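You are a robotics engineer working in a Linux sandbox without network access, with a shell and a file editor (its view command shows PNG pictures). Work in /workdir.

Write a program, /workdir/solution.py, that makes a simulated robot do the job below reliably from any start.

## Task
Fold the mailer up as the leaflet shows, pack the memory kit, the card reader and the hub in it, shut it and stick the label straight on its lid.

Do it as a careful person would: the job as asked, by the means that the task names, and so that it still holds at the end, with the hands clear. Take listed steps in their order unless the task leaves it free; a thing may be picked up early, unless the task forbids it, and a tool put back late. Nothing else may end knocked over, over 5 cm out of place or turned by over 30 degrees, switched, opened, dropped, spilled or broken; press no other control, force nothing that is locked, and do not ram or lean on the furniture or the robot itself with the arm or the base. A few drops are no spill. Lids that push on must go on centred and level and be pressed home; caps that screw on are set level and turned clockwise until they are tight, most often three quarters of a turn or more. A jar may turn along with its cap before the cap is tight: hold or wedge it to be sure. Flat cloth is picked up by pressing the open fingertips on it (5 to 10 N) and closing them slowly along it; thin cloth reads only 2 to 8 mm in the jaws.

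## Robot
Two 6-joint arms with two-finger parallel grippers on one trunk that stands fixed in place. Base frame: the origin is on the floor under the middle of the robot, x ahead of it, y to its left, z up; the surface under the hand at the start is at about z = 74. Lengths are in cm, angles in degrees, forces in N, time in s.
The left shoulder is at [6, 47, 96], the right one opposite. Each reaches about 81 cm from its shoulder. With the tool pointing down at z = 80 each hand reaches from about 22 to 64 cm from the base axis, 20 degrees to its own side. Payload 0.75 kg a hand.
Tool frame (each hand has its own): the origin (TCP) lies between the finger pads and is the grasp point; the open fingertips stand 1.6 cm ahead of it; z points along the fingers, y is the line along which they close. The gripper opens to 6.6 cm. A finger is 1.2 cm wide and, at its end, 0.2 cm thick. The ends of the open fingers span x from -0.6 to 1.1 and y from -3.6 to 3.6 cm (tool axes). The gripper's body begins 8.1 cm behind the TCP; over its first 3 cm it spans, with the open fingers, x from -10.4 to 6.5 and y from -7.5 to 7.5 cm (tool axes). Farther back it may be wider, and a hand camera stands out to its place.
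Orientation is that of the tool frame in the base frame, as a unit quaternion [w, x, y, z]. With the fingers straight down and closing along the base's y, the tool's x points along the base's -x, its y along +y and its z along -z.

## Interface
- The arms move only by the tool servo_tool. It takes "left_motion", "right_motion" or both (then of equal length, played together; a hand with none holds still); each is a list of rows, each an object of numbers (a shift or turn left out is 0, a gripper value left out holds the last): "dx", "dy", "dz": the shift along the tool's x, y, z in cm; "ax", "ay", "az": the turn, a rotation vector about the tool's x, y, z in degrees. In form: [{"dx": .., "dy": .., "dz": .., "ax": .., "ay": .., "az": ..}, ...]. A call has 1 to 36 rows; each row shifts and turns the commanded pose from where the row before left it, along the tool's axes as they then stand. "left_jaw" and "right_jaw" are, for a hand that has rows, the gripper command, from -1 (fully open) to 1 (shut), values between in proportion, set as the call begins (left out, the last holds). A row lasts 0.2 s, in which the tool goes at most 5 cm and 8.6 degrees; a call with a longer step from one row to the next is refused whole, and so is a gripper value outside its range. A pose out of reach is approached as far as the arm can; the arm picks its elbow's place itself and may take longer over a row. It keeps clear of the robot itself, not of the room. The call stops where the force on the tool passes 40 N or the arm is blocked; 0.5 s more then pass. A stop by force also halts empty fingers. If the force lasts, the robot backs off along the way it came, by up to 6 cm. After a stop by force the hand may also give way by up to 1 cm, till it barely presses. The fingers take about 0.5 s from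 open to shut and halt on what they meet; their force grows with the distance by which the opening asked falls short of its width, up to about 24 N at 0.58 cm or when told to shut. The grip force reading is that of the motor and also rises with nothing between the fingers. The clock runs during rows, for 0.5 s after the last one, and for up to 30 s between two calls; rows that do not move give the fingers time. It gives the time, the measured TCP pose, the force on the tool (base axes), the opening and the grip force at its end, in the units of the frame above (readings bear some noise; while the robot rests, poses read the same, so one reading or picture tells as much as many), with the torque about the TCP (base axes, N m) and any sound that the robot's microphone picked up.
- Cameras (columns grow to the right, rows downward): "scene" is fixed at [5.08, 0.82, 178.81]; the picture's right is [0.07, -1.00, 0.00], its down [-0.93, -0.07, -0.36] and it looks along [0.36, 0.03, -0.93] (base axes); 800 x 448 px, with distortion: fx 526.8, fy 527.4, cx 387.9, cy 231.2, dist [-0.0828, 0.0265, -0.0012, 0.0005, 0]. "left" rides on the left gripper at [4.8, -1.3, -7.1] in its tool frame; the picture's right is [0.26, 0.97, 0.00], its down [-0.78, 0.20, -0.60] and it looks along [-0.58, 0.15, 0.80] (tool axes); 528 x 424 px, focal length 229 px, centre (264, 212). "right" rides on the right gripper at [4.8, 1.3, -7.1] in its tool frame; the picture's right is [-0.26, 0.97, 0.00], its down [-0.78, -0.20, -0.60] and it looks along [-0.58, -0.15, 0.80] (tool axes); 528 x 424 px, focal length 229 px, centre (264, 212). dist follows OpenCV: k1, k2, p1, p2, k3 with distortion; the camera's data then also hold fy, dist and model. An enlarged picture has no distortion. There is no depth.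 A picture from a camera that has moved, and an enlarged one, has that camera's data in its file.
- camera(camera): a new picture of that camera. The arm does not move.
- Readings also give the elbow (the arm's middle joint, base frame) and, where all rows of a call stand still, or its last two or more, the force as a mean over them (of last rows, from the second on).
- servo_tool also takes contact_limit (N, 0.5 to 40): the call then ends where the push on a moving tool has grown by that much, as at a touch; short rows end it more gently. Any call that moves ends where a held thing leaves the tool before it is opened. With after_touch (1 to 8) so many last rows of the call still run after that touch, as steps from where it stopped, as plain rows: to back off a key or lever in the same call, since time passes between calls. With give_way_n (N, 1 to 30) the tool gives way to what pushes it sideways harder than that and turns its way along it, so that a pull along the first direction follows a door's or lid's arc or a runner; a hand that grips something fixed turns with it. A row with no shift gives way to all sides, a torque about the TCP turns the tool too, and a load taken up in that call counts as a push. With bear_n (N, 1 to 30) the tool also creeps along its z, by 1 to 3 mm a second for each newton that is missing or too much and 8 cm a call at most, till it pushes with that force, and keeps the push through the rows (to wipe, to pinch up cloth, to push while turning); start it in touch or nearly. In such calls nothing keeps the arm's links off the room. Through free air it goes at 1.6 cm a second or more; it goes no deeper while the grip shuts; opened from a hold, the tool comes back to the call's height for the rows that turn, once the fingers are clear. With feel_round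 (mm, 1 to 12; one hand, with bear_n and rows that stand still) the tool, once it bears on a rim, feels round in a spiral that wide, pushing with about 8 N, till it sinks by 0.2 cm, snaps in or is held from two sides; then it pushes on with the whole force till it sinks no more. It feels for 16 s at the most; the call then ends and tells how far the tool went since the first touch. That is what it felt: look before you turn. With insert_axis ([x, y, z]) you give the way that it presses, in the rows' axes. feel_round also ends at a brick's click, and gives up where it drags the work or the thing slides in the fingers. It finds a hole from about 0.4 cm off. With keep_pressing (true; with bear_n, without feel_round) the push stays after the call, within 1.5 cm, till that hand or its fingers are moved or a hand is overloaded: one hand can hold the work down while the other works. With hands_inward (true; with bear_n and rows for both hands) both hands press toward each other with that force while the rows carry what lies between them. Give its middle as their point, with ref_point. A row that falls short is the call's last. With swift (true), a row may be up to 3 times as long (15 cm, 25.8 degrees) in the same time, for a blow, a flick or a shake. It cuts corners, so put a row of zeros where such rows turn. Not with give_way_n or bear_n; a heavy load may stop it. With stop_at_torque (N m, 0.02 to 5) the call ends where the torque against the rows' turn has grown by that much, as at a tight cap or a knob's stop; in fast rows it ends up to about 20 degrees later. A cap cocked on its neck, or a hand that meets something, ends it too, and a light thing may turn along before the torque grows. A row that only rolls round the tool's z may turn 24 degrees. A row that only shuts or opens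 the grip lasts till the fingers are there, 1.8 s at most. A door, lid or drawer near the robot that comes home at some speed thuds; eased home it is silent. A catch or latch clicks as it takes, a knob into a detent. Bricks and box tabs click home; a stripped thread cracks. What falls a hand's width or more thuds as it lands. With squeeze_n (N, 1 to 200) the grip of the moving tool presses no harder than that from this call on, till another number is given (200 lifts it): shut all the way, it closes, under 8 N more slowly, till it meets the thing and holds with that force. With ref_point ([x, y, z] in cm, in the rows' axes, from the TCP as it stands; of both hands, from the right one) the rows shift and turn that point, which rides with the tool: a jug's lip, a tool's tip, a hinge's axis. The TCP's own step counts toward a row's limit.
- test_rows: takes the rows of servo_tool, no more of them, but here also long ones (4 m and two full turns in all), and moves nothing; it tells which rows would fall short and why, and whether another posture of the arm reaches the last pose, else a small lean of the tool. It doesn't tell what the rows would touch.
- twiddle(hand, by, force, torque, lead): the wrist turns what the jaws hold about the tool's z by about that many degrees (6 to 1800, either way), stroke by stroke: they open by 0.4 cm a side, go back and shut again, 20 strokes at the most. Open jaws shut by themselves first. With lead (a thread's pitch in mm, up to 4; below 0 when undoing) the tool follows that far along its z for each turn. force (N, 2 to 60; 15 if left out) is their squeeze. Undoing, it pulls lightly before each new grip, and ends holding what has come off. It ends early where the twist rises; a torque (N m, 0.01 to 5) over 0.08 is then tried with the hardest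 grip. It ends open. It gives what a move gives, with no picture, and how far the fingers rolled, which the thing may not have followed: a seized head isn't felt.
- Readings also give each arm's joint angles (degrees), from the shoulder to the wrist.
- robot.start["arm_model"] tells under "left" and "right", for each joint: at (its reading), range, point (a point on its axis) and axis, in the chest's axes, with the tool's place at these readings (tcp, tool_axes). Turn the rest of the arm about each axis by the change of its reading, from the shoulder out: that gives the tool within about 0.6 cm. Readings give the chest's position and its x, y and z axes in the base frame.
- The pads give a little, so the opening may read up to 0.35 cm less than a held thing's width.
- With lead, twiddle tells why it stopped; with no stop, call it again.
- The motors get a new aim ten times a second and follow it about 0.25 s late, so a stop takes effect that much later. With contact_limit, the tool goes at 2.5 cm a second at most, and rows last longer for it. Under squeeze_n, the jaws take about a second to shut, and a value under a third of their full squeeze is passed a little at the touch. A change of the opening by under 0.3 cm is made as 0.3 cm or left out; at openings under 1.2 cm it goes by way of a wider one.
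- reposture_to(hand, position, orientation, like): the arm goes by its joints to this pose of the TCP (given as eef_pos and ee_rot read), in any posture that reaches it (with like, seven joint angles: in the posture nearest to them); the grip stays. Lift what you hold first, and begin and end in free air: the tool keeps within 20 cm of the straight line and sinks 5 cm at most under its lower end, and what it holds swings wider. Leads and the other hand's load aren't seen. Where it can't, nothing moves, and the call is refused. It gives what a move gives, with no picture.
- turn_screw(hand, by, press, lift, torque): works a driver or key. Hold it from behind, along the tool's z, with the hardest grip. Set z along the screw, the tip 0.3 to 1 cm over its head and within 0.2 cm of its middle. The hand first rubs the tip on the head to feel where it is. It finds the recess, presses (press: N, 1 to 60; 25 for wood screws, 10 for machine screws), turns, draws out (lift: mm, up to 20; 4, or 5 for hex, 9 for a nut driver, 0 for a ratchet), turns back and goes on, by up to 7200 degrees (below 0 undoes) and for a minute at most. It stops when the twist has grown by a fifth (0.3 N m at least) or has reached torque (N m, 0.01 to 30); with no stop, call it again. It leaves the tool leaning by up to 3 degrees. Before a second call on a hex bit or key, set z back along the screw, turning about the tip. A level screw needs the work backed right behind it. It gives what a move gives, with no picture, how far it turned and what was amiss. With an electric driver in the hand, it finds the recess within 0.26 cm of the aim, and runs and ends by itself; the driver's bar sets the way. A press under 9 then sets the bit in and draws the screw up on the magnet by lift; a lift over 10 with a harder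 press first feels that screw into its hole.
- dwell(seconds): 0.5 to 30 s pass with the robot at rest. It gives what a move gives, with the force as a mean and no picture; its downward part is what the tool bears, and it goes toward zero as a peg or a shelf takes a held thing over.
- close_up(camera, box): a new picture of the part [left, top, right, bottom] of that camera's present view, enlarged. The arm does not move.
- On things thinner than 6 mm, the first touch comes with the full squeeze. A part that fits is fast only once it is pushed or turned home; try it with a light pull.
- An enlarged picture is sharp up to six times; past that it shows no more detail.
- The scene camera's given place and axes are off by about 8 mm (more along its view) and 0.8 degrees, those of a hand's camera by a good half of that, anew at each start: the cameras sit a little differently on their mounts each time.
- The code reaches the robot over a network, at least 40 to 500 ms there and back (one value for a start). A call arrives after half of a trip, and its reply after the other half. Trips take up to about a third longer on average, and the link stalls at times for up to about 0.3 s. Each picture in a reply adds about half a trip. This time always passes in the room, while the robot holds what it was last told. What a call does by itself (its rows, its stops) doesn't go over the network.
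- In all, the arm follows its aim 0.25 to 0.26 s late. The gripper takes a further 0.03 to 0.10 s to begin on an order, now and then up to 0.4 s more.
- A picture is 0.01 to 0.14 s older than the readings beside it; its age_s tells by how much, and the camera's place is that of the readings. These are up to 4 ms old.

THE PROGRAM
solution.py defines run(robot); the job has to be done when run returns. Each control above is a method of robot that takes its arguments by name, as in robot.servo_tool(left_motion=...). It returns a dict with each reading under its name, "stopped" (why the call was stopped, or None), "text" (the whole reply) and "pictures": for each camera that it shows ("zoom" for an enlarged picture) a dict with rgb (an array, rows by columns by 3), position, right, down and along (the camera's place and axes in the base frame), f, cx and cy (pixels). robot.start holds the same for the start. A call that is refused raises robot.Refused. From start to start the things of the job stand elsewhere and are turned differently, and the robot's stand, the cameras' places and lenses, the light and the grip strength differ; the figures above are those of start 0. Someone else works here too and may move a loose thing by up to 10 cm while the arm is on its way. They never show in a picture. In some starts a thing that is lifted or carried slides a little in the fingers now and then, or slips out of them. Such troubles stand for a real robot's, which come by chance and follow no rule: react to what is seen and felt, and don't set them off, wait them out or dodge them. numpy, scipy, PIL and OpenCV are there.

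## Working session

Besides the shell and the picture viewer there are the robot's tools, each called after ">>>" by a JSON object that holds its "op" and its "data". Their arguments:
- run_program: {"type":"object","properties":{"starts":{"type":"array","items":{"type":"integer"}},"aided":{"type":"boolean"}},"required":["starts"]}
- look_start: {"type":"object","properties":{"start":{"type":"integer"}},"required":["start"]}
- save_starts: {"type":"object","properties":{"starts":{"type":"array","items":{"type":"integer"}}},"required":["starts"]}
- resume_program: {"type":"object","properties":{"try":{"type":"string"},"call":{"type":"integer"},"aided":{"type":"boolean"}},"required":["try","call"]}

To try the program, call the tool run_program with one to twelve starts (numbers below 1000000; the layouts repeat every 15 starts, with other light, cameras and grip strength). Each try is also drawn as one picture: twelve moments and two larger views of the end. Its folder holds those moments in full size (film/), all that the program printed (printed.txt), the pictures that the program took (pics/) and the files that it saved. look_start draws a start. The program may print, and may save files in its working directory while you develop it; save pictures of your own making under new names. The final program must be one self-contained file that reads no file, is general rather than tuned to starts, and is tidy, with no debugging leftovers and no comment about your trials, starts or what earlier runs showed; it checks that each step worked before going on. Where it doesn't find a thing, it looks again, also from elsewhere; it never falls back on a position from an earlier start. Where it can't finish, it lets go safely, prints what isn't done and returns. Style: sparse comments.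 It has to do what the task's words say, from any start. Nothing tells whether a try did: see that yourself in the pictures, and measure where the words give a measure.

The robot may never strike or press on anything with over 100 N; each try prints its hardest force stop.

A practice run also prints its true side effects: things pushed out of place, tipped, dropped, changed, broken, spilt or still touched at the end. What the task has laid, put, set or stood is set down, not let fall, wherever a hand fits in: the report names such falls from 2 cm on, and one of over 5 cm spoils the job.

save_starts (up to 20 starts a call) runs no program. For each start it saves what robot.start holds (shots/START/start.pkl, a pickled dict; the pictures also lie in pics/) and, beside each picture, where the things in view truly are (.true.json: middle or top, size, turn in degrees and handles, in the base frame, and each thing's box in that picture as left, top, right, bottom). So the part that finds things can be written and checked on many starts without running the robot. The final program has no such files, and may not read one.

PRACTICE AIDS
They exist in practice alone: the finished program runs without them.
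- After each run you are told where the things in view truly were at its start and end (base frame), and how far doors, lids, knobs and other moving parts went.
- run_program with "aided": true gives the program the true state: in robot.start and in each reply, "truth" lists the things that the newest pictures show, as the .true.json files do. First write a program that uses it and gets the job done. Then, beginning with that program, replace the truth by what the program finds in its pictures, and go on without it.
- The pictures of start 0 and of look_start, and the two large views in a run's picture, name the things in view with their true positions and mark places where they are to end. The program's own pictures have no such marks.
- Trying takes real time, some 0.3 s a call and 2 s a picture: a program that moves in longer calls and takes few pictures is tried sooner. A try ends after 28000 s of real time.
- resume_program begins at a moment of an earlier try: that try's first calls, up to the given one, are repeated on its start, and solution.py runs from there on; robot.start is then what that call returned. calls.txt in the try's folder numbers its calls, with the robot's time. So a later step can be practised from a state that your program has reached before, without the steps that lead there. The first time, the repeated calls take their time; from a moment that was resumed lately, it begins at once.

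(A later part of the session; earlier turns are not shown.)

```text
truly, at the start (base frame, cm): mailer middle [33.6, -12.5, 74.1], turned -66.0 degrees; memory kit middle [36.1, 35.0, 75.2], turned 68.0 degrees; mailer inside top [33.9, -12.3, 74.3], turned -66.0 degrees; card reader middle [43.1, 32.2, 75.2], turned 68.0 degrees; hub middle [50.2, 29.3, 75.2], turned 68.0 degrees; label middle [45.1, -41.2, 81.5], turned -72.0 degrees; order tray middle [43.1, 32.2, 74.4], turned 68.0 degrees; mailer front wall middle [25.7, -16.0, 74.1], turned to 0.0 degrees (shut 90.0, open 0.0); mailer back wall middle [41.5, -8.9, 74.1], turned to -0.0 degrees (shut 90.0, open 0.0); mailer right outer wall middle [38.7, -24.0, 74.1], turned to -0.0 degrees (shut 90.0, open 0.0); mailer right front ear middle [30.4, -26.3, 74.1], turned to -0.0 degrees (shut 90.0, open 0.0); mailer right back ear middle [46.0, -19.4, 74.1], turned to 0.0 degrees (shut 90.0, open 0.0); mailer left outer wall middle [28.4, -1.0, 74.1], turned to -0.0 degrees (shut 90.0, open 0.0); mailer left front ear middle [21.1, -5.6, 74.1], turned to -0.0 degrees (shut 90.0, open 0.0); mailer right wall top middle [40.2, -27.2, 74.1], turned to 0.0 degrees (shut 90.0, open 0.0); mailer left back ear middle [36.7, 1.4, 74.1], turned to 0.0 degrees (shut 90.0, open 0.0)
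truly, at the end (base frame, cm): mailer middle [33.8, 8.1, 74.1], turned -88.0 degrees; label middle [33.9, 7.2, 80.6], turned -88.0 degrees; mailer right wall top middle [34.1, -0.9, 80.6], turned to 93.9 degrees (shut 90.0, open 0.0); mailer left wall top middle [33.4, 17.1, 80.6], turned to 94.1 degrees (shut 90.0, open 0.0); mailer right outer wall middle [34.1, -1.3, 77.4], turned to 89.6 degrees (shut 90.0, open 0.0); mailer left outer wall middle [33.4, 17.4, 77.4], turned to 89.6 degrees (shut 90.0, open 0.0); mailer right lid wing middle [34.2, -0.1, 78.0], turned to 90.6 degrees (shut 90.0, open 0.0); mailer left lid wing middle [33.6, 16.2, 78.0], turned to 92.9 degrees (shut 90.0, open 0.0); mailer right inner wall middle [34.1, -0.6, 77.4], turned to 85.5 degrees (shut 90.0, open 0.0); mailer left inner wall middle [33.5, 16.7, 77.4], turned to 85.2 degrees (shut 90.0, open 0.0); mailer lid middle [33.8, 8.1, 80.4], turned to 91.5 degrees (shut 90.0, open 0.0); order tray middle [43.1, 32.2, 74.4], turned 68.0 degrees; mailer front wall middle [28.3, 7.9, 77.4], turned to 89.4 degrees (shut 90.0, open 0.0); mailer tuck flap middle [28.6, 7.9, 77.3], turned to 88.1 degrees (shut 90.0, open 0.0); mailer back wall middle [39.1, 8.3, 77.4], turned to 91.0 degrees (shut 90.0, open 0.0); label feeder middle [49.2, -39.9, 77.7], turned -72.0 degrees
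truly, parts that move: mailer front wall turns from 90 (shut) to 0 (open) degrees: 0 at the start, 0 to 144.1 on the way, 89.4 at the end; mailer back wall turns from 90 (shut) to 0 (open) degrees: -0 at the start, -0 to 113.7 on the way, 91 at the end; mailer right outer wall turns from 90 (shut) to 0 (open) degrees: -0 at the start, -0 to 90.5 on the way, 89.6 at the end; mailer right front ear turns from 90 (shut) to 0 (open) degrees: -0 at the start, -21.1 to 172 on the way, 89.5 at the end; mailer right back ear turns from 90 (shut) to 0 (open) degrees: 0 at the start, -78.1 to 162.9 on the way, 90.8 at the end; mailer left outer wall turns from 90 (shut) to 0 (open) degrees: -0 at the start, -0 to 90.4 on the way, 89.6 at the end; mailer left front ear turns from 90 (shut) to 0 (open) degrees: -0 at the start, -21.1 to 168.3 on the way, 89.5 at the end; mailer right wall top turns from 90 (shut) to 0 (open) degrees: 0 at the start, -0.9 to 98.9 on the way, 93.9 at the end

start 191: the program ran to its end; ended at 1260 s after 730 calls; force stops 0; side effects: none; picture: runs/125_start191/film.png
truly, at the start (base frame, cm): mailer middle [38.1, -1.3, 74.1], turned -87.0 degrees; memory kit middle [49.5, 37.5, 75.2], turned 132.0 degrees; mailer inside top [38.5, -1.3, 74.3], turned -87.0 degrees; card reader middle [55.2, 42.5, 75.2], turned 132.0 degrees; hub middle [60.9, 47.5, 75.2], turned 132.0 degrees; label middle [47.0, -33.7, 81.5], turned -108.0 degrees; mailer front wall middle [29.5, -1.7, 74.1], turned to 0.0 degrees (shut 90.0, open 0.0); mailer right front ear middle [30.2, -13.1, 74.1], turned to -0.0 degrees (shut 90.0, open 0.0); mailer right outer wall middle [38.7, -13.9, 74.1], turned to -0.0 degrees (shut 90.0, open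 0.0); mailer right wall top middle [38.9, -17.5, 74.1], turned to 0.0 degrees (shut 90.0, open 0.0); mailer left inner wall middle [37.2, 18.4, 74.1], turned to 0.0 degrees (shut 90.0, open 0.0); mailer left front ear middle [29.1, 9.6, 74.1], turned to -0.0 degrees (shut 90.0, open 0.0); order tray middle [55.2, 42.5, 74.4], turned 132.0 degrees; mailer right inner wall middle [39.1, -21.0, 74.1], turned to 0.0 degrees (shut 90.0, open 0.0); mailer left wall top middle [37.3, 14.9, 74.1], turned to 0.0 degrees (shut 90.0, open 0.0); mailer back wall middle [46.8, -0.9, 74.1], turned to -0.0 degrees (shut 90.0, open 0.0)
truly, at the end (base frame, cm): mailer middle [33.6, 9.4, 74.1], turned -88.0 degrees; label middle [33.7, 8.7, 80.6], turned -88.0 degrees; mailer right wall top middle [33.9, 0.4, 80.6], turned to 93.8 degrees (shut 90.0, open 0.0); mailer left wall top middle [33.2, 18.4, 80.6], turned to 94.0 degrees (shut 90.0, open 0.0); mailer right outer wall middle [33.9, 0.1, 77.4], turned to 89.6 degrees (shut 90.0, open 0.0); mailer left outer wall middle [33.2, 18.8, 77.4], turned to 89.6 degrees (shut 90.0, open 0.0); mailer right lid wing middle [34.0, 1.2, 78.0], turned to 90.2 degrees (shut 90.0, open 0.0); mailer left lid wing middle [33.4, 17.6, 78.0], turned to 91.0 degrees (shut 90.0, open 0.0); mailer right inner wall middle [33.9, 0.8, 77.4], turned to 85.6 degrees (shut 90.0, open 0.0); mailer left inner wall middle [33.2, 18.0, 77.4], turned to 85.3 degrees (shut 90.0, open 0.0); mailer lid middle [33.6, 9.4, 80.4], turned to 91.5 degrees (shut 90.0, open 0.0); mailer front wall middle [28.1, 9.2, 77.4], turned to 89.4 degrees (shut 90.0, open 0.0); mailer back wall middle [38.9, 9.6, 77.4], turned to 91.0 degrees (shut 90.0, open 0.0); order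 tray middle [55.2, 42.5, 74.4], turned 132.0 degrees; label feeder middle [51.1, -35.0, 77.7], turned -108.0 degrees
truly, parts that move: mailer front wall turns from 90 (shut) to 0 (open) degrees: 0 at the start, 0 to 143.6 on the way, 89.4 at the end; mailer right front ear turns from 90 (shut) to 0 (open) degrees: -0 at the start, -19.7 to 171 on the way, 89.5 at the end; mailer right outer wall turns from 90 (shut) to 0 (open) degrees: -0 at the start, -0 to 90.4 on the way, 89.6 at the end; mailer right wall top turns from 90 (shut) to 0 (open) degrees: 0 at the start, -0.7 to 99.7 on the way, 93.8 at the end; mailer left inner wall turns from 90 (shut) to 0 (open) degrees: 0 at the start, 0 to 98.3 on the way, 85.3 at the end; mailer left front ear turns from 90 (shut) to 0 (open) degrees: -0 at the start, -19.7 to 165.5 on the way, 89.5 at the end; mailer right inner wall turns from 90 (shut) to 0 (open) degrees: 0 at the start, 0 to 110.1 on the way, 85.6 at the end; mailer left wall top turns from 90 (shut) to 0 (open) degrees: 0 at the start, 0 to 98.7 on the way, 94 at the end

start 193: the program ran to its end; ended at 1157 s after 642 calls; force stops 1, the hardest at 40 N; side effects: none; picture: runs/125_start193/film.png
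truly, at the start (base frame, cm): mailer middle [41.7, 14.4, 74.1], turned -57.0 degrees; memory kit middle [61.6, 52.7, 75.2], turned -75.0 degrees; mailer inside top [42.0, 14.6, 74.3], turned -57.0 degrees; card reader middle [54.3, 50.7, 75.2], turned -75.0 degrees; hub middle [46.9, 48.8, 75.2], turned -75.0 degrees; label middle [39.1, -28.4, 81.5], turned -52.0 degrees; mailer front wall middle [34.5, 9.7, 74.1], turned to 0.0 degrees (shut 90.0, open 0.0); mailer right front ear middle [40.8, 0.2, 74.1], turned to -0.0 degrees (shut 90.0, open 0.0); mailer left front ear middle [28.3, 19.3, 74.1], turned to -0.0 degrees (shut 90.0, open 0.0); mailer right outer wall middle [48.6, 3.9, 74.1], turned to -0.0 degrees (shut 90.0, open 0.0); mailer right wall top middle [50.5, 0.9, 74.1], turned to 0.0 degrees (shut 90.0, open 0.0); mailer left outer wall middle [34.8, 25.0, 74.1], turned to -0.0 degrees (shut 90.0, open 0.0); mailer right inner wall middle [52.5, -2.1, 74.1], turned to 0.0 degrees (shut 90.0, open 0.0); mailer left wall top middle [32.9, 28.0, 74.1], turned to 0.0 degrees (shut 90.0, open 0.0); mailer left inner wall middle [30.9, 30.9, 74.1], turned to 0.0 degrees (shut 90.0, open 0.0); mailer back wall middle [49.0, 19.1, 74.1], turned to -0.0 degrees (shut 90.0, open 0.0)
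truly, at the end (base frame, cm): mailer middle [33.8, 7.9, 74.1], turned -89.0 degrees; memory kit middle [34.4, 8.0, 75.1], turned -89.0 degrees; mailer inside top [34.2, 7.9, 74.3], turned -89.0 degrees; card reader middle [34.7, 8.0, 76.7], turned -88.0 degrees; hub middle [46.9, 48.8, 75.2], turned -75.0 degrees; label middle [39.1, -28.4, 81.5], turned -52.0 degrees; mailer right lid wing middle [41.2, -0.1, 86.2], turned to 91.0 degrees (shut 90.0, open 0.0); mailer right wall top middle [34.0, -1.1, 80.6], turned to 93.9 degrees (shut 90.0, open 0.0); mailer right outer wall middle [34.0, -1.4, 77.4], turned to 89.6 degrees (shut 90.0, open 0.0); mailer tuck flap middle [45.3, 8.1, 91.2], turned to 60.3 degrees (shut 90.0, open 0.0); mailer lid middle [42.8, 8.1, 84.6], turned to -40.6 degrees (shut 90.0, open 0.0); order tray middle [54.3, 50.7, 74.4], turned -75.0 degrees; mailer front wall middle [28.4, 7.8, 77.4], turned to 89.8 degrees (shut 90.0, open 0.0); mailer back wall middle [39.3, 8.0, 77.4], turned to 89.1 degrees (shut 90.0, open 0.0); label feeder middle [42.5, -25.8, 77.7], turned -52.0 degrees; mailer left lid wing middle [40.9, 16.2, 86.2], turned to 91.7 degrees (shut 90.0, open 0.0)
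truly, parts that move: mailer front wall turns from 90 (shut) to 0 (open) degrees: 0 at the start, 0 to 141.3 on the way, 89.8 at the end; mailer right front ear turns from 90 (shut) to 0 (open) degrees: -0 at the start, -13 to 171.5 on the way, 89.5 at the end; mailer left front ear turns from 90 (shut) to 0 (open) degrees: -0 at the start, -13 to 167.1 on the way, 89.5 at the end; mailer right outer wall turns from 90 (shut) to 0 (open) degrees: -0 at the start, -0 to 90.4 on the way, 89.6 at the end; mailer right wall top turns from 90 (shut) to 0 (open) degrees: 0 at the start, 0 to 98.3 on the way, 93.9 at the end; mailer left outer wall turns from 90 (shut) to 0 (open) degrees: -0 at the start, -0 to 90.5 on the way, 89.6 at the end; mailer right inner wall turns from 90 (shut) to 0 (open) degrees: 0 at the start, 0 to 104 on the way, 85.5 at the end; mailer left wall top turns from 90 (shut) to 0 (open) degrees: 0 at the start, 0 to 94.8 on the way, 94.1 at the end
Stopped: the hub does not stay in sight.
Not done: packing the hub, shutting the lid, sticking the label on
```

```bash
cd /workdir; ls; ls dev; ls runs | tail -15; ls runs/125_start193 runs/125_start193/pics | head -120; cat runs/125_start193/printed.txt
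```

```text
dev
old
pics
runs
shots
solution.py
start0
bak
base.py
c1.py
c2.py
c3.py
c4.py
c5.py
cfg.py
data.py
dbg.py
dry.py
e1.py
e10.py
e11.py
e12.py
e13.py
e14.py
e15.py
e16.py
e17.py
e18.py
e19.py
e2.py
e20.py
e21.py
e22.py
e23.py
e3.py
e4.py
e5.py
e6.py
e7.py
e8.py
e9.py
ex.py
ex_066.py
final.py
final_v1.py
fmt.py
fold.py
job.py
job_042.py
job_066.py
kin.py
l.sh
last.sh
lay.py
lay2.py
lf.sh
load.py
ls.sh
main.py
match.py
mk.sh
model.py
model_066.py
mont.py
mot.py
mot_066.py
names.py
odd.py
off.py
pk.py
place.py
plan.py
q.sh
rect.py
s.sh
same.py
steps.py
tplan.py
tslab.py
tv.sh
tvis.py
v1.py
v10.py
v2.py
v3.py
v4.py
v5.py
v6.py
v7.py
v8.py
v9.py
vis.py
vis_066.py
w.sh
122_start166
123_start166
124_start166
125_start180
125_start181
125_start182
125_start183
125_start184
125_start185
125_start186
125_start187
125_start188
125_start190
125_start191
125_start193
runs/125_start193:
calls.txt
film
film.png
pics
printed.txt
solution.py

runs/125_start193/pics:
000_left.json
000_left.png
000_right.json
000_right.png
000_scene.json
000_scene.png
002_left.json
002_left.png
003_right.json
003_right.png
004_scene.json
004_scene.png
007_left.json
007_left.png
008_right.json
008_right.png
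010_left.json
010_left.png
011_right.json
011_right.png
014_left.json
014_left.png
015_right.json
015_right.png
017_left.json
017_left.png
018_right.json
018_right.png
021_left.json
021_left.png
022_right.json
022_right.png
024_left.json
024_left.png
025_right.json
025_right.png
028_left.json
028_left.png
029_right.json
029_right.png
031_left.json
031_left.png
032_right.json
032_right.png
033_zoom.json
033_zoom.png
036_left.json
036_left.png
039_left.json
039_left.png
041_left.json
041_left.png
044_right.json
044_right.png
045_scene.json
045_scene.png
050_left.json
050_left.png
051_right.json
051_right.png
052_zoom.json
052_zoom.png
068_left.json
068_left.png
069_right.json
069_right.png
070_zoom.json
070_zoom.png
085_left.json
085_left.png
086_right.json
086_right.png
087_zoom.json
087_zoom.png
109_left.json
109_left.png
110_zoom.json
110_zoom.png
135_left.json
135_left.png
136_zoom.json
136_zoom.png
153_left.json
153_left.png
154_right.json
154_right.png
155_zoom.json
155_zoom.png
176_left.json
176_left.png
177_zoom.json
177_zoom.png
210_left.json
210_left.png
211_right.json
211_right.png
214_left.json
214_left.png
215_right.json
215_right.png
216_zoom.json
216_zoom.png
229_left.json
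229_left.png
230_right.json
230_right.png
231_zoom.json
231_zoom.png
246_left.json
246_left.png
248_left.json
Stopped: the hub does not stay in sight.
Not done: packing the hub, shutting the lid, sticking the label on
```

```bash
cd /workdir/dev; cat job.py
```

```text
BASE=dict(x=0,y=0,yaw=0)
LABEL_HEIGHT=7.5
FEEDER=np.array([(x,y,z) for x in(-6.5,6.5) for y in(-4.5,10.5) for z in(0,8)])
TRAY_VIEWS=(42,26),(32,38),(46,44)
ROUND=(16,-2,20,5,0,0),(15,-4,14,10,-15,60),(14,-2,11,30,-15,95),(13,4,10.5,30,0,10),(15,9,13,25,10,-45),(17,9,16,5,-5,-70),(17,2,10.5,-5,0,-15),(16,-2,14,20,-10,35)
BY={'left':HANDS,'right':HANDS[::-1]}
def shown(fit,share=.5): return fit['hits']>30 and fit['share']>share
def nearest_turn(yaw,to): return to+(yaw-to+90)%180-90
class Job(Folder):
    """Finds the things, keeps track of the mailer and works through the steps."""
    def __init__(s,robot):
        super().__init__(robot); s.tray=s.label=None; s.packed=[]; s.labelled=False; s.tried=[]; s.finished=set()
    def look_round(s,poses):
        views={h:[] for h in HANDS}; s.tip(left=0,right=0)
        for u,v,z,lean,tv,roll in poses:
            s.mv(free=True,jaw=dict(left=OPEN,right=OPEN),**{h:((SIDE[h]*u,v,z),outward(h,lean,tv,roll)) for h in HANDS})
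            for h in HANDS: views[h].append(s.hand_view(h))
        return views
    def find_blank(s):
        for x,y in((36,4),(40,16),(34,-8)):
            s.frame(dict(x=x,y=y,yaw=-90)); views=sum(s.look_round([(16,0,25,5,0,0)]).values(),[s.scene_view()])
            for v in views: v.sd=np.repeat(.8,6)
            guesses=[MAILER.search([v],dict(x=37,y=3,yaw=-90),22,60) for v in views]
            fits=[MAILER.fit([v],guess,dict(x=5,y=5,yaw=10),(16,10,6,4,3)) for v,guess in zip(views,guesses)]; st,fit=max(fits,key=lambda f:f[1]['hits'])
            if fit['hits']>120: return st
        raise Stuck('the mailer is not to be seen')
    def calibrate(s):
        """Both hands look at the flat blank from all round; that gives its place and the errors of their joints and cameras."""
        st=s.find_blank(); s.frame(dict(x=35,y=st['y']*.6,yaw=-90)); views=s.look_round(ROUND); fingers={}; edges=[]; fixes=[]
        for k,h in enumerate(HANDS):
            a=s.arm[h]; grey=np.percentile([v.im[...,1] for v in views[h]],75,axis=0)
            mount,fingers[h]=fit_mount(views[h][0],grey,a.eye,a.width); fixes.append(np.r_[np.zeros(6),mount,0,0,0])
            for v in views[h]:
                v.pos0,v.R0,v.pivot=a.camera(v.q,fixes[k]); v.sd=np.repeat((4,2),3)
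                _,fit=MAILER.fit([v],MAILER.search([v],st,6,9),{},(30,24,16,10,6,4,3))
                if shown(fit,.35) and fit['rms']<1.3: edges.append((k,v,*fit['found'][0][1:]))
        if min(sum(e[0]==k for e in edges) for k in(0,1))<5: return False
        x=np.r_[st['x'],st['y'],st['yaw'],np.ravel(fixes)]; x0=np.r_[x[:3],np.zeros(30)]
        sd=np.r_[3,3,3,np.tile(np.r_[.7,.7,.7,3,3,3,MOUNT_SD,.3,.3,.3],2)]
        def errors(x):
            for k,v,p,px,n,noise in edges:
                c,R,_=s.arm[HANDS[k]].camera(v.q,x[3+15*k:18+15*k]); yield ((v.pixel((p@Rz(x[2]).T+[x[0],x[1],TABLE]-c)@R)-px)*n).sum(1)/noise/2
        def residual(x):
            mounts=[2*fingers[h](x[9+15*k:15+15*k]) for k,h in enumerate(HANDS)]; return np.concatenate([(x-x0)/sd,*mounts,*errors(x)])
        x=least_squares(residual,x,loss='soft_l1',x_scale=sd,max_nfev=30).x
        if any(np.abs(e).mean()>2.5 for e in errors(x)): return False
        for k,h in enumerate(HANDS): a=s.arm[h]; a.fix=x[3+15*k:18+15*k].copy(); a.chain=a.corrected(a.fix)
        s.st.update(zip(('x','y','yaw'),x)); s.frame(); scene=s.scene_view(s.c+s.G@[0,7,0],48); scene.sd=np.repeat(.8,6)
        if shown(MAILER.fit([scene],s.st,{},(30,20,12,8,5,3))[1],.25): s.scene_fix=scene.fix; s.scene_sd=.1,.1
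        return True
    def overlook(s,h,spots):
        s.tip(**{h:0}); s.frame(BASE); views=[]
        for x,y in spots:
            s.mv(free=True,jaw={h:OPEN},**{h:((x,y,26),ori(180,12))}); views.append(s.hand_view(h,(.5,.2)))
        s.frame(); return views
    def locate(s,slab,views,z,*area,least=.3):
        pose,score=slab.locate(views,z,*area)
        pose,fit=slab.fit(views,pose,dict(x=1,y=1,yaw=5),(10,6,4,3))
        return pose if score>least and fit['share']>.15 else None
    def find_item(s,name):
        for spots in(TRAY_VIEWS,[(32,56),(32,22),(44,16)],[(34,6),(50,56)]):
            pose=s.locate(ITEMS[name],s.overlook('left',spots),TABLE+.3,(20,70),(-15,68),True)
            if pose: return pose
        raise Stuck(f'the {name} is not to be seen')
    def find_label(s):
        for spot in((30,-32),(38,-40),(36,-22)):
            views=s.overlook('right',[spot]); views.append(s.scene_view()); views[-1].sd+=.2
            pose=s.locate(LABEL,views,TABLE+LABEL_HEIGHT,(24,58),(-52,-14))
            if pose: return {**pose,'yaw':nearest_turn(pose['yaw'],-90)}
        raise Stuck('the label is not to be seen')
    def survey(s):
        views=s.overlook('left',TRAY_VIEWS); s.items={n:s.locate(slab,views,TABLE+.4,(22,68),(10,68),True) for n,slab in ITEMS.items()}
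        s.items={n:pose or s.find_item(n) for n,pose in s.items.items()}; s.label=s.find_label()
        x,y=np.median([(p['x'],p['y']) for p in s.items.values()],axis=0)
        guess=dict(x=x,y=y,z=TABLE,yaw=s.items['card reader']['yaw']); s.tray=TRAY.fit(views,guess,dict(x=1,y=1,yaw=3),(16,10,6,4))[0]
        s.park()
    def obstacles(s):
        x,y=Rz(s.label['yaw'])[:2,1]*4.2
        return [(s.tray,TRAY.half,2),({**s.label,'x':s.label['x']+x,'y':s.label['y']+y},(6,5.9),LABEL_HEIGHT)]
    def card_margin(s,card,xy,yaw): return np.min([box_distance(placed(card,xy,yaw),b) for b in s.obstacles()],0)
    def observe(s,*kinds,**expected):
        """Looks at the mailer and updates its place and folds; where the pictures fit badly, it looks from elsewhere."""
        for kinds in kinds,('front','aft'):
            views=s.take_views(kinds); views.append(s.scene_view(s.c+s.G@[0,5,3],44))
            for v in views: v.fill(v.hidden,FEEDER@Rz(s.label['yaw']).T+[s.label['x'],s.label['y'],TABLE])
            st=match_folds(views,s.st,expected)
            if shown(MAILER.fit(views,st,{},(3,))[1],.19): s.st=st; return s.frame()
            s.park()
        raise Stuck('the mailer does not lie as it should')
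    def drag(s,route):
        """Slides the flat blank, or the packed box, under two fingertips."""
        on_box=(6.8,0,6.65) if s.st['lid']>70 else (8.6,-2.5,6.85)
        spots=np.array([on_box] if s.lid_over() else [(12.5,0,.3),(6.5,8.6,.3),(6.5,-8.6,.3)]); s.tip(left=0,right=0)
        spot={h:min(spots*[sd,1,1],key=lambda p:max(abs((s.c+s.G@p)[0]-36.5),9)) for h,sd in SIDE.items()}
        def touch(st,z=0):
            middle=[st['x'],st['y'],z]; return {h:(Rz(st['yaw'])@spot[h]+middle,Rz(-90)@outward(h,30,4)) for h in HANDS}
        s.frame(BASE); s.mv(free=True,jaw=dict(left=0,right=0),**touch(s.st,8)); s.land(**touch(s.st)); s.press(left=(0,0,-7),right=(0,0,-7))
        for goal in route:
            d={h:touch(goal)[h][0]-s.at(h)[0] for h in HANDS}
            s.mv(step=.8,force={h:3*d[h]/max(np.linalg.norm(d[h]),1)+[0,0,-7] for h in HANDS},**touch(goal))
        s.press(left=(0,0,0),right=(0,0,0)); s.mv(step=1.5,**touch(route[-1],3))
    def carry(s,route):
        """Slides the mailer by its front wall."""
        h,o=BY['left' if s.st['y']+route[-1]['y']>0 else 'right']; R=outward(h,15); p=on_panel(s.st,'front',SIDE[h]*3.5,-10.3); s.tip(**{h:0})
        s.mv(free=True,jaw={h:4.5},**{h:(p+[0,-1,9],R)}); s.land(**{h:(p,R)})
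        if s.pinch(h):
            p=on_panel(dict(front=87),'front',SIDE[h]*3.5,-10.3)
            for goal in route: s.frame(goal); s.mv(step=1,**{h:(p,R),o:viewpoint(o)})
        s.grip(**{h:3.5}); s.mv(free=True,**{h:(p+[0,0,8],R)})
    def route(s,goal):
        """The straight way to the goal, or one with a corner where that keeps the mailer off the tray and the feeder."""
        card=card_points(s.st); a,b=(np.array([p['x'],p['y']]) for p in(s.st,goal)); vias=np.vstack([(a+b)/2,PLACES]); yaws=[s.st['yaw'],(s.st['yaw']+goal['yaw'])/2,goal['yaw']]
        ends=(a,yaws[0]),(b,yaws[2]); stops=[(p+(vias-p)*t,yaw+(yaws[1]-yaw)*t) for p,yaw in ends for t in(.33,.67,1)]
        clear=np.min([s.card_margin(card,*stop) for stop in stops],0); length=np.linalg.norm(vias-a,axis=1)+np.linalg.norm(vias-b,axis=1)
        x,y=vias[np.argmax(np.minimum(clear,.5)-.05*length)]
        return [dict(x=x,y=y,yaw=yaws[1]),goal]
    def plan(s):
        """For each step and place of the mailer, what it costs to do that step there and the later ones after it."""
        st=dict.fromkeys(HINGES,0.); later=np.zeros((len(TURNS),len(PLACES))); s.ways={}; s.costs={}
        for step in STEPS: s.ways[step.name]=[Rehearsal(st,step,hands) for hands in step.hands]; st=s.ways[step.name][0].st
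        for step in reversed(STEPS):
            ways=s.ways[step.name]; cost=later+[penalty(np.max([w.margin(s,PLACES,yaw) for w in ways],0),yaw) for yaw in TURNS]
            s.costs[step.name]=cost,later; later=np.minimum(cost,cost.min()+step.move_cost)
    def position(s,step):
        """Moves the mailer if the step needs that, and tells which hand is to work and which to hold."""
        cost,later=s.costs[step.name]; ajar=s.lid_over() and s.st['lid']<=70
        for attempt in range(4):
            xy=np.array([[s.st['x'],s.st['y']]]); yaw=s.st['yaw']; far=np.linalg.norm(PLACES-xy,axis=1); turn=np.abs(TURNS-yaw)
            margin,hands=max((w.margin(s,xy,yaw)[0],w.hands) for w in s.ways[step.name])
            if attempt==3 or penalty(margin,yaw)+later[turn.argmin(),far.argmin()]<cost.min()+(step.move_cost+3*ajar)*(1+attempt**2): return hands
            i,j=np.unravel_index(np.argmin(cost+.005*far),cost.shape); goal=dict(x=PLACES[j,0],y=PLACES[j,1],yaw=TURNS[i])
            s.park(); standing=s.st['front']>50
            (s.carry if standing and not s.lid_over() else s.drag)(s.route(goal))
            s.st.update(goal); s.frame(); s.observe('side',**dict(front=86) if standing and s.st['outerL']<78 else {})
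    def sight_item(s,name,h):
        """Brings the open hand over the item, looking at it on the way down; returns the hand's orientation."""
        slab=ITEMS[name]; R=ori(0)
        for _ in range(4):
            pose={**s.items[name],'yaw':nearest_turn(s.items[name]['yaw'],150)}
            for back,height in((6,14),(2,5.5)):
                s.frame(pose); s.mv(free=True,jaw={h:OPEN},**{h:((back,0,height),R)}); view=s.hand_view(h,(.1,.05))
                pose,fit=slab.fit([view],pose,dict(x=1.5,y=1.5,yaw=6,z=.15),(20,12,8,5,3))
                if not shown(fit,.35): break
            else:
                s.items[name]=pose; s.frame(pose); return R
            s.items[name]=s.find_item(name)
        raise Stuck(f'the {name} does not stay in sight')
    def pick(s,name,h):
        s.tip(**{h:0}); R=s.sight_item(name,h); p=np.array([0,0,s.items[name]['z']-TABLE+.4]); width=2*ITEMS[name].half[1]
        s.mv(step=1,free=True,**{h:(p+[0,0,2],R)}); s.mv(step=.4,**{h:(p,R)})
        if s.lag(h)[2]<.6: s.mv(rows=8,jaw={h:0},squeeze=10,**{h:(p,R)})
        s.carrying=-.7<s.arm[h].width-width<.3
        if not s.carrying: s.grip(**{h:OPEN})
        s.mv(step=1,**{h:(p+[0,0,4],R)}); return s.holds(name,h)
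    def holds(s,name,h):
        s.carrying=s.carrying and s.arm[h].width>2*ITEMS[name].half[1]-1; return s.carrying
    def in_hand(s,name,h):
        """Where the middle of the held item's foot lies from the fingertips; small differences from the grasp are noise."""
        p,R=s.at(h,True); c=s.c+s.G@p; x=s.G@R[:,0]; pose=dict(x=c[0],y=c[1],z=c[2]-.4,yaw=np.degrees(np.arctan2(x[1],x[0])))
        pose,fit=ITEMS[name].fit([s.hand_view(h,(.1,.05))],pose,dict(x=1,y=1,z=.2,yaw=2,pitch=4),(20,12,8,5,3))
        slid=s.G.T@([pose[k] for k in'xyz']-c)+[0,0,.4]
        return slid*shown(fit,.3)*ramp(np.abs(slid),.4,1.2)-[0,0,.4]
    def set_down(s,h,p,R):
        """Lowers the item till it rests and opens just a little, as wider fingers would wedge between the walls."""
        s.mv(step=.4,**{h:(p+[0,0,.4],R)})
        for z in(0,-.3,-.6,-.9):
            s.mv(step=.15,force={h:(0,0,-2)},**{h:(p+[0,0,z],R)})
            if s.lag(h)[2]>.15: break
        p=s.at(h,True)[0]; s.mv(force={h:(0,0,0)},**{h:(p,R)}); s.carrying=False
        s.mv(rows=5,jaw={h:s.arm[h].width+.7},squeeze=FULL_SQUEEZE,**{h:(p,R)}); s.mv(step=.5,**{h:(p+[0,0,2],R)})
        s.grip(**{h:3.5}); s.mv(step=1.5,**{h:((*p[:2],9),R)})
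    def lower_in(s,name,h,spot):
        """Lowers the held item to just over its spot in the box; where it meets something, it is lifted and sighted anew."""
        R=outward(h)
        for _ in range(3):
            p=spot-s.in_hand(name,h); above=(*p[:2],9),R; s.mv(step=1.5,**{h:[above,(p+[0,0,1],R)]})
            if not s.holds(name,h): return
            if s.lag(h)[2]<.8: return s.set_down(h,p,R)
            s.mv(step=1.5,**{h:above})
        s.put_back(h); raise Stuck(f'the {name} does not go into the box')
    def put_back(s,h):
        R=outward(h); s.mv(step=1.5,**{h:[((0,-3.3,9),R),((SIDE[h]*20,-4,9),R)]}); s.set_down(h,np.array([SIDE[h]*20,-4,.4]),R)
    def pack(s,h,o,name):
        spot=np.array([.1,0,.3+1.6*len(s.packed)]); R=outward(h); s.park()
        if s.pick(name,h):
            s.frame(); u,v,_=s.at(h)[0]; s.mv(step=2,**{h:[((min(u,-23),v,6),None),((-22,-4,6),R)]})
            if s.holds(name,h): s.item_path(h)
            if s.holds(name,h): s.lower_in(name,h,spot)
        s.carrying=False; s.frame(); p=s.at(h)[0]
        s.mv(free=True,squeeze=FULL_SQUEEZE,**{h:[((*p[:2],11),None),((min(p[0],-2),-3,13),R)]})
        s.items[name]=pose=s.look_in_box(name,h,spot[2]) or s.find_item(name)
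        if box_distance(np.array([[pose['x'],pose['y'],0]]),(s.st,(7,4),7))<0: s.packed.append(name)
        s.observe('side')
    def look_in_box(s,name,h,z):
        x,y=s.c[:2]; views=[]
        for p,R in((-2,-1,13),outward(h,-5)),((-6,-2,13),outward(h,15)):
            s.mv(free=True,jaw={h:OPEN},**{h:(p,R)}); views.append(s.hand_view(h))
            if pose:=s.locate(ITEMS[name],views,TABLE+z,(x-4,x+4),(y-5,y+5),least=.19): return pose
    def pick_label(s,h):
        s.label=s.find_label(); s.frame(s.label); s.tip(**{h:0}); R=LABEL_TOOL; p=LABEL_GRIP+[0,0,LABEL_HEIGHT]; back=R[:,2]*[1,1,0]
        s.mv(free=True,jaw={h:2.6},**{h:[((0,-3,20),across(h,20)),(p-back*3+[0,0,8],R),(p-back*4.5+[0,-1,0],R)]})
        s.mv(step=.5,**{h:(p,R)}); s.grip(**{h:1.3}); s.grip(**{h:0}); s.carrying=True
        s.mv(step=.4,**{h:[(p+[0,v,z],R) for v,z in((0,1),(.5,3),(1,5),(1,8))]}); s.frame()
    def sight_label(s,views,height,pitch):
        """The label's place over the lid and its turn from straight, if it shows there."""
        c=s.c+s.G@(LABEL_SPOT+[0,0,height]); guess=dict(x=c[0],y=c[1],z=c[2],yaw=s.st['yaw'],pitch=pitch)
        pose,fit=LABEL.fit(views,guess,dict(x=1,y=1,z=.5,yaw=6,pitch=8,roll=5),(30,20,12,8,5,3))
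        if shown(fit,.4): return s.G.T@([pose[k] for k in'xyz']-s.c),pose['yaw']-s.st['yaw']
    def stick_label(s,h,o):
        s.pick_label(h); p=LABEL_SPOT+LABEL_GRIP; R=LABEL_TOOL
        s.mv(free=True,step=2,**{h:(p+[0,0,5.5],R),o:((-2,0,17),outward(o,15))})
        centre,turn=s.sight_label([s.hand_view(o)],4.8,-25) or (LABEL_SPOT,0)
        s.lay_label(h,o,LABEL_SPOT+Rz(-turn)@((p-centre)*[1,1,0]),Rz(-turn)@R)
        s.observe('side'); s.labelled=bool(s.sight_label(s.take_views(['front','side']),0,0))
    def work(s):
        if not any(s.calibrate() for _ in range(3)): raise Stuck('the hands do not see the mailer well enough')
        s.survey(); s.plan(); s.observe('side'); s.carry_on()
    def lid_over(s): return len(s.packed)==len(ITEMS) and s.st['lid']>0
    def undone(s):
        """The steps still to do, with those that have come undone."""
        covered={k.name for k in STEPS[:-2] if k.name in s.finished and s.lid_over()}
        s.finished=covered|{k.name for k in STEPS if (k.kept if k.name in s.finished else k.done)(s) and k.name in s.tried}
        return [k for k in STEPS if k.name not in s.finished]
    def carry_on(s):
        while todo:=s.undone():
            step=todo[0]; s.tried.append(step.name)
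            if s.tried.count(step.name)>step.tries: raise Stuck(f'{step.name} did not work')
            step.move(s,*s.position(step))
        s.park()
    def let_go(s):
        """Sets down what a hand still holds and takes both hands away."""
        s.frame()
        if s.carrying and len(s.packed)<len(ITEMS): s.put_back('left')
        s.carrying=False; s.held.clear(); s.press(left=(0,0,0),right=(0,0,0))
        s.mv(rows=4,jaw={h:min(a.width+2,OPEN) for h,a in s.arm.items()},squeeze=FULL_SQUEEZE,**{h:s.at(h,True) for h in HANDS})
        s.mv(free=True,step=1.5,**{h:((*s.at(h)[0][:2],20),None) for h in HANDS})
```

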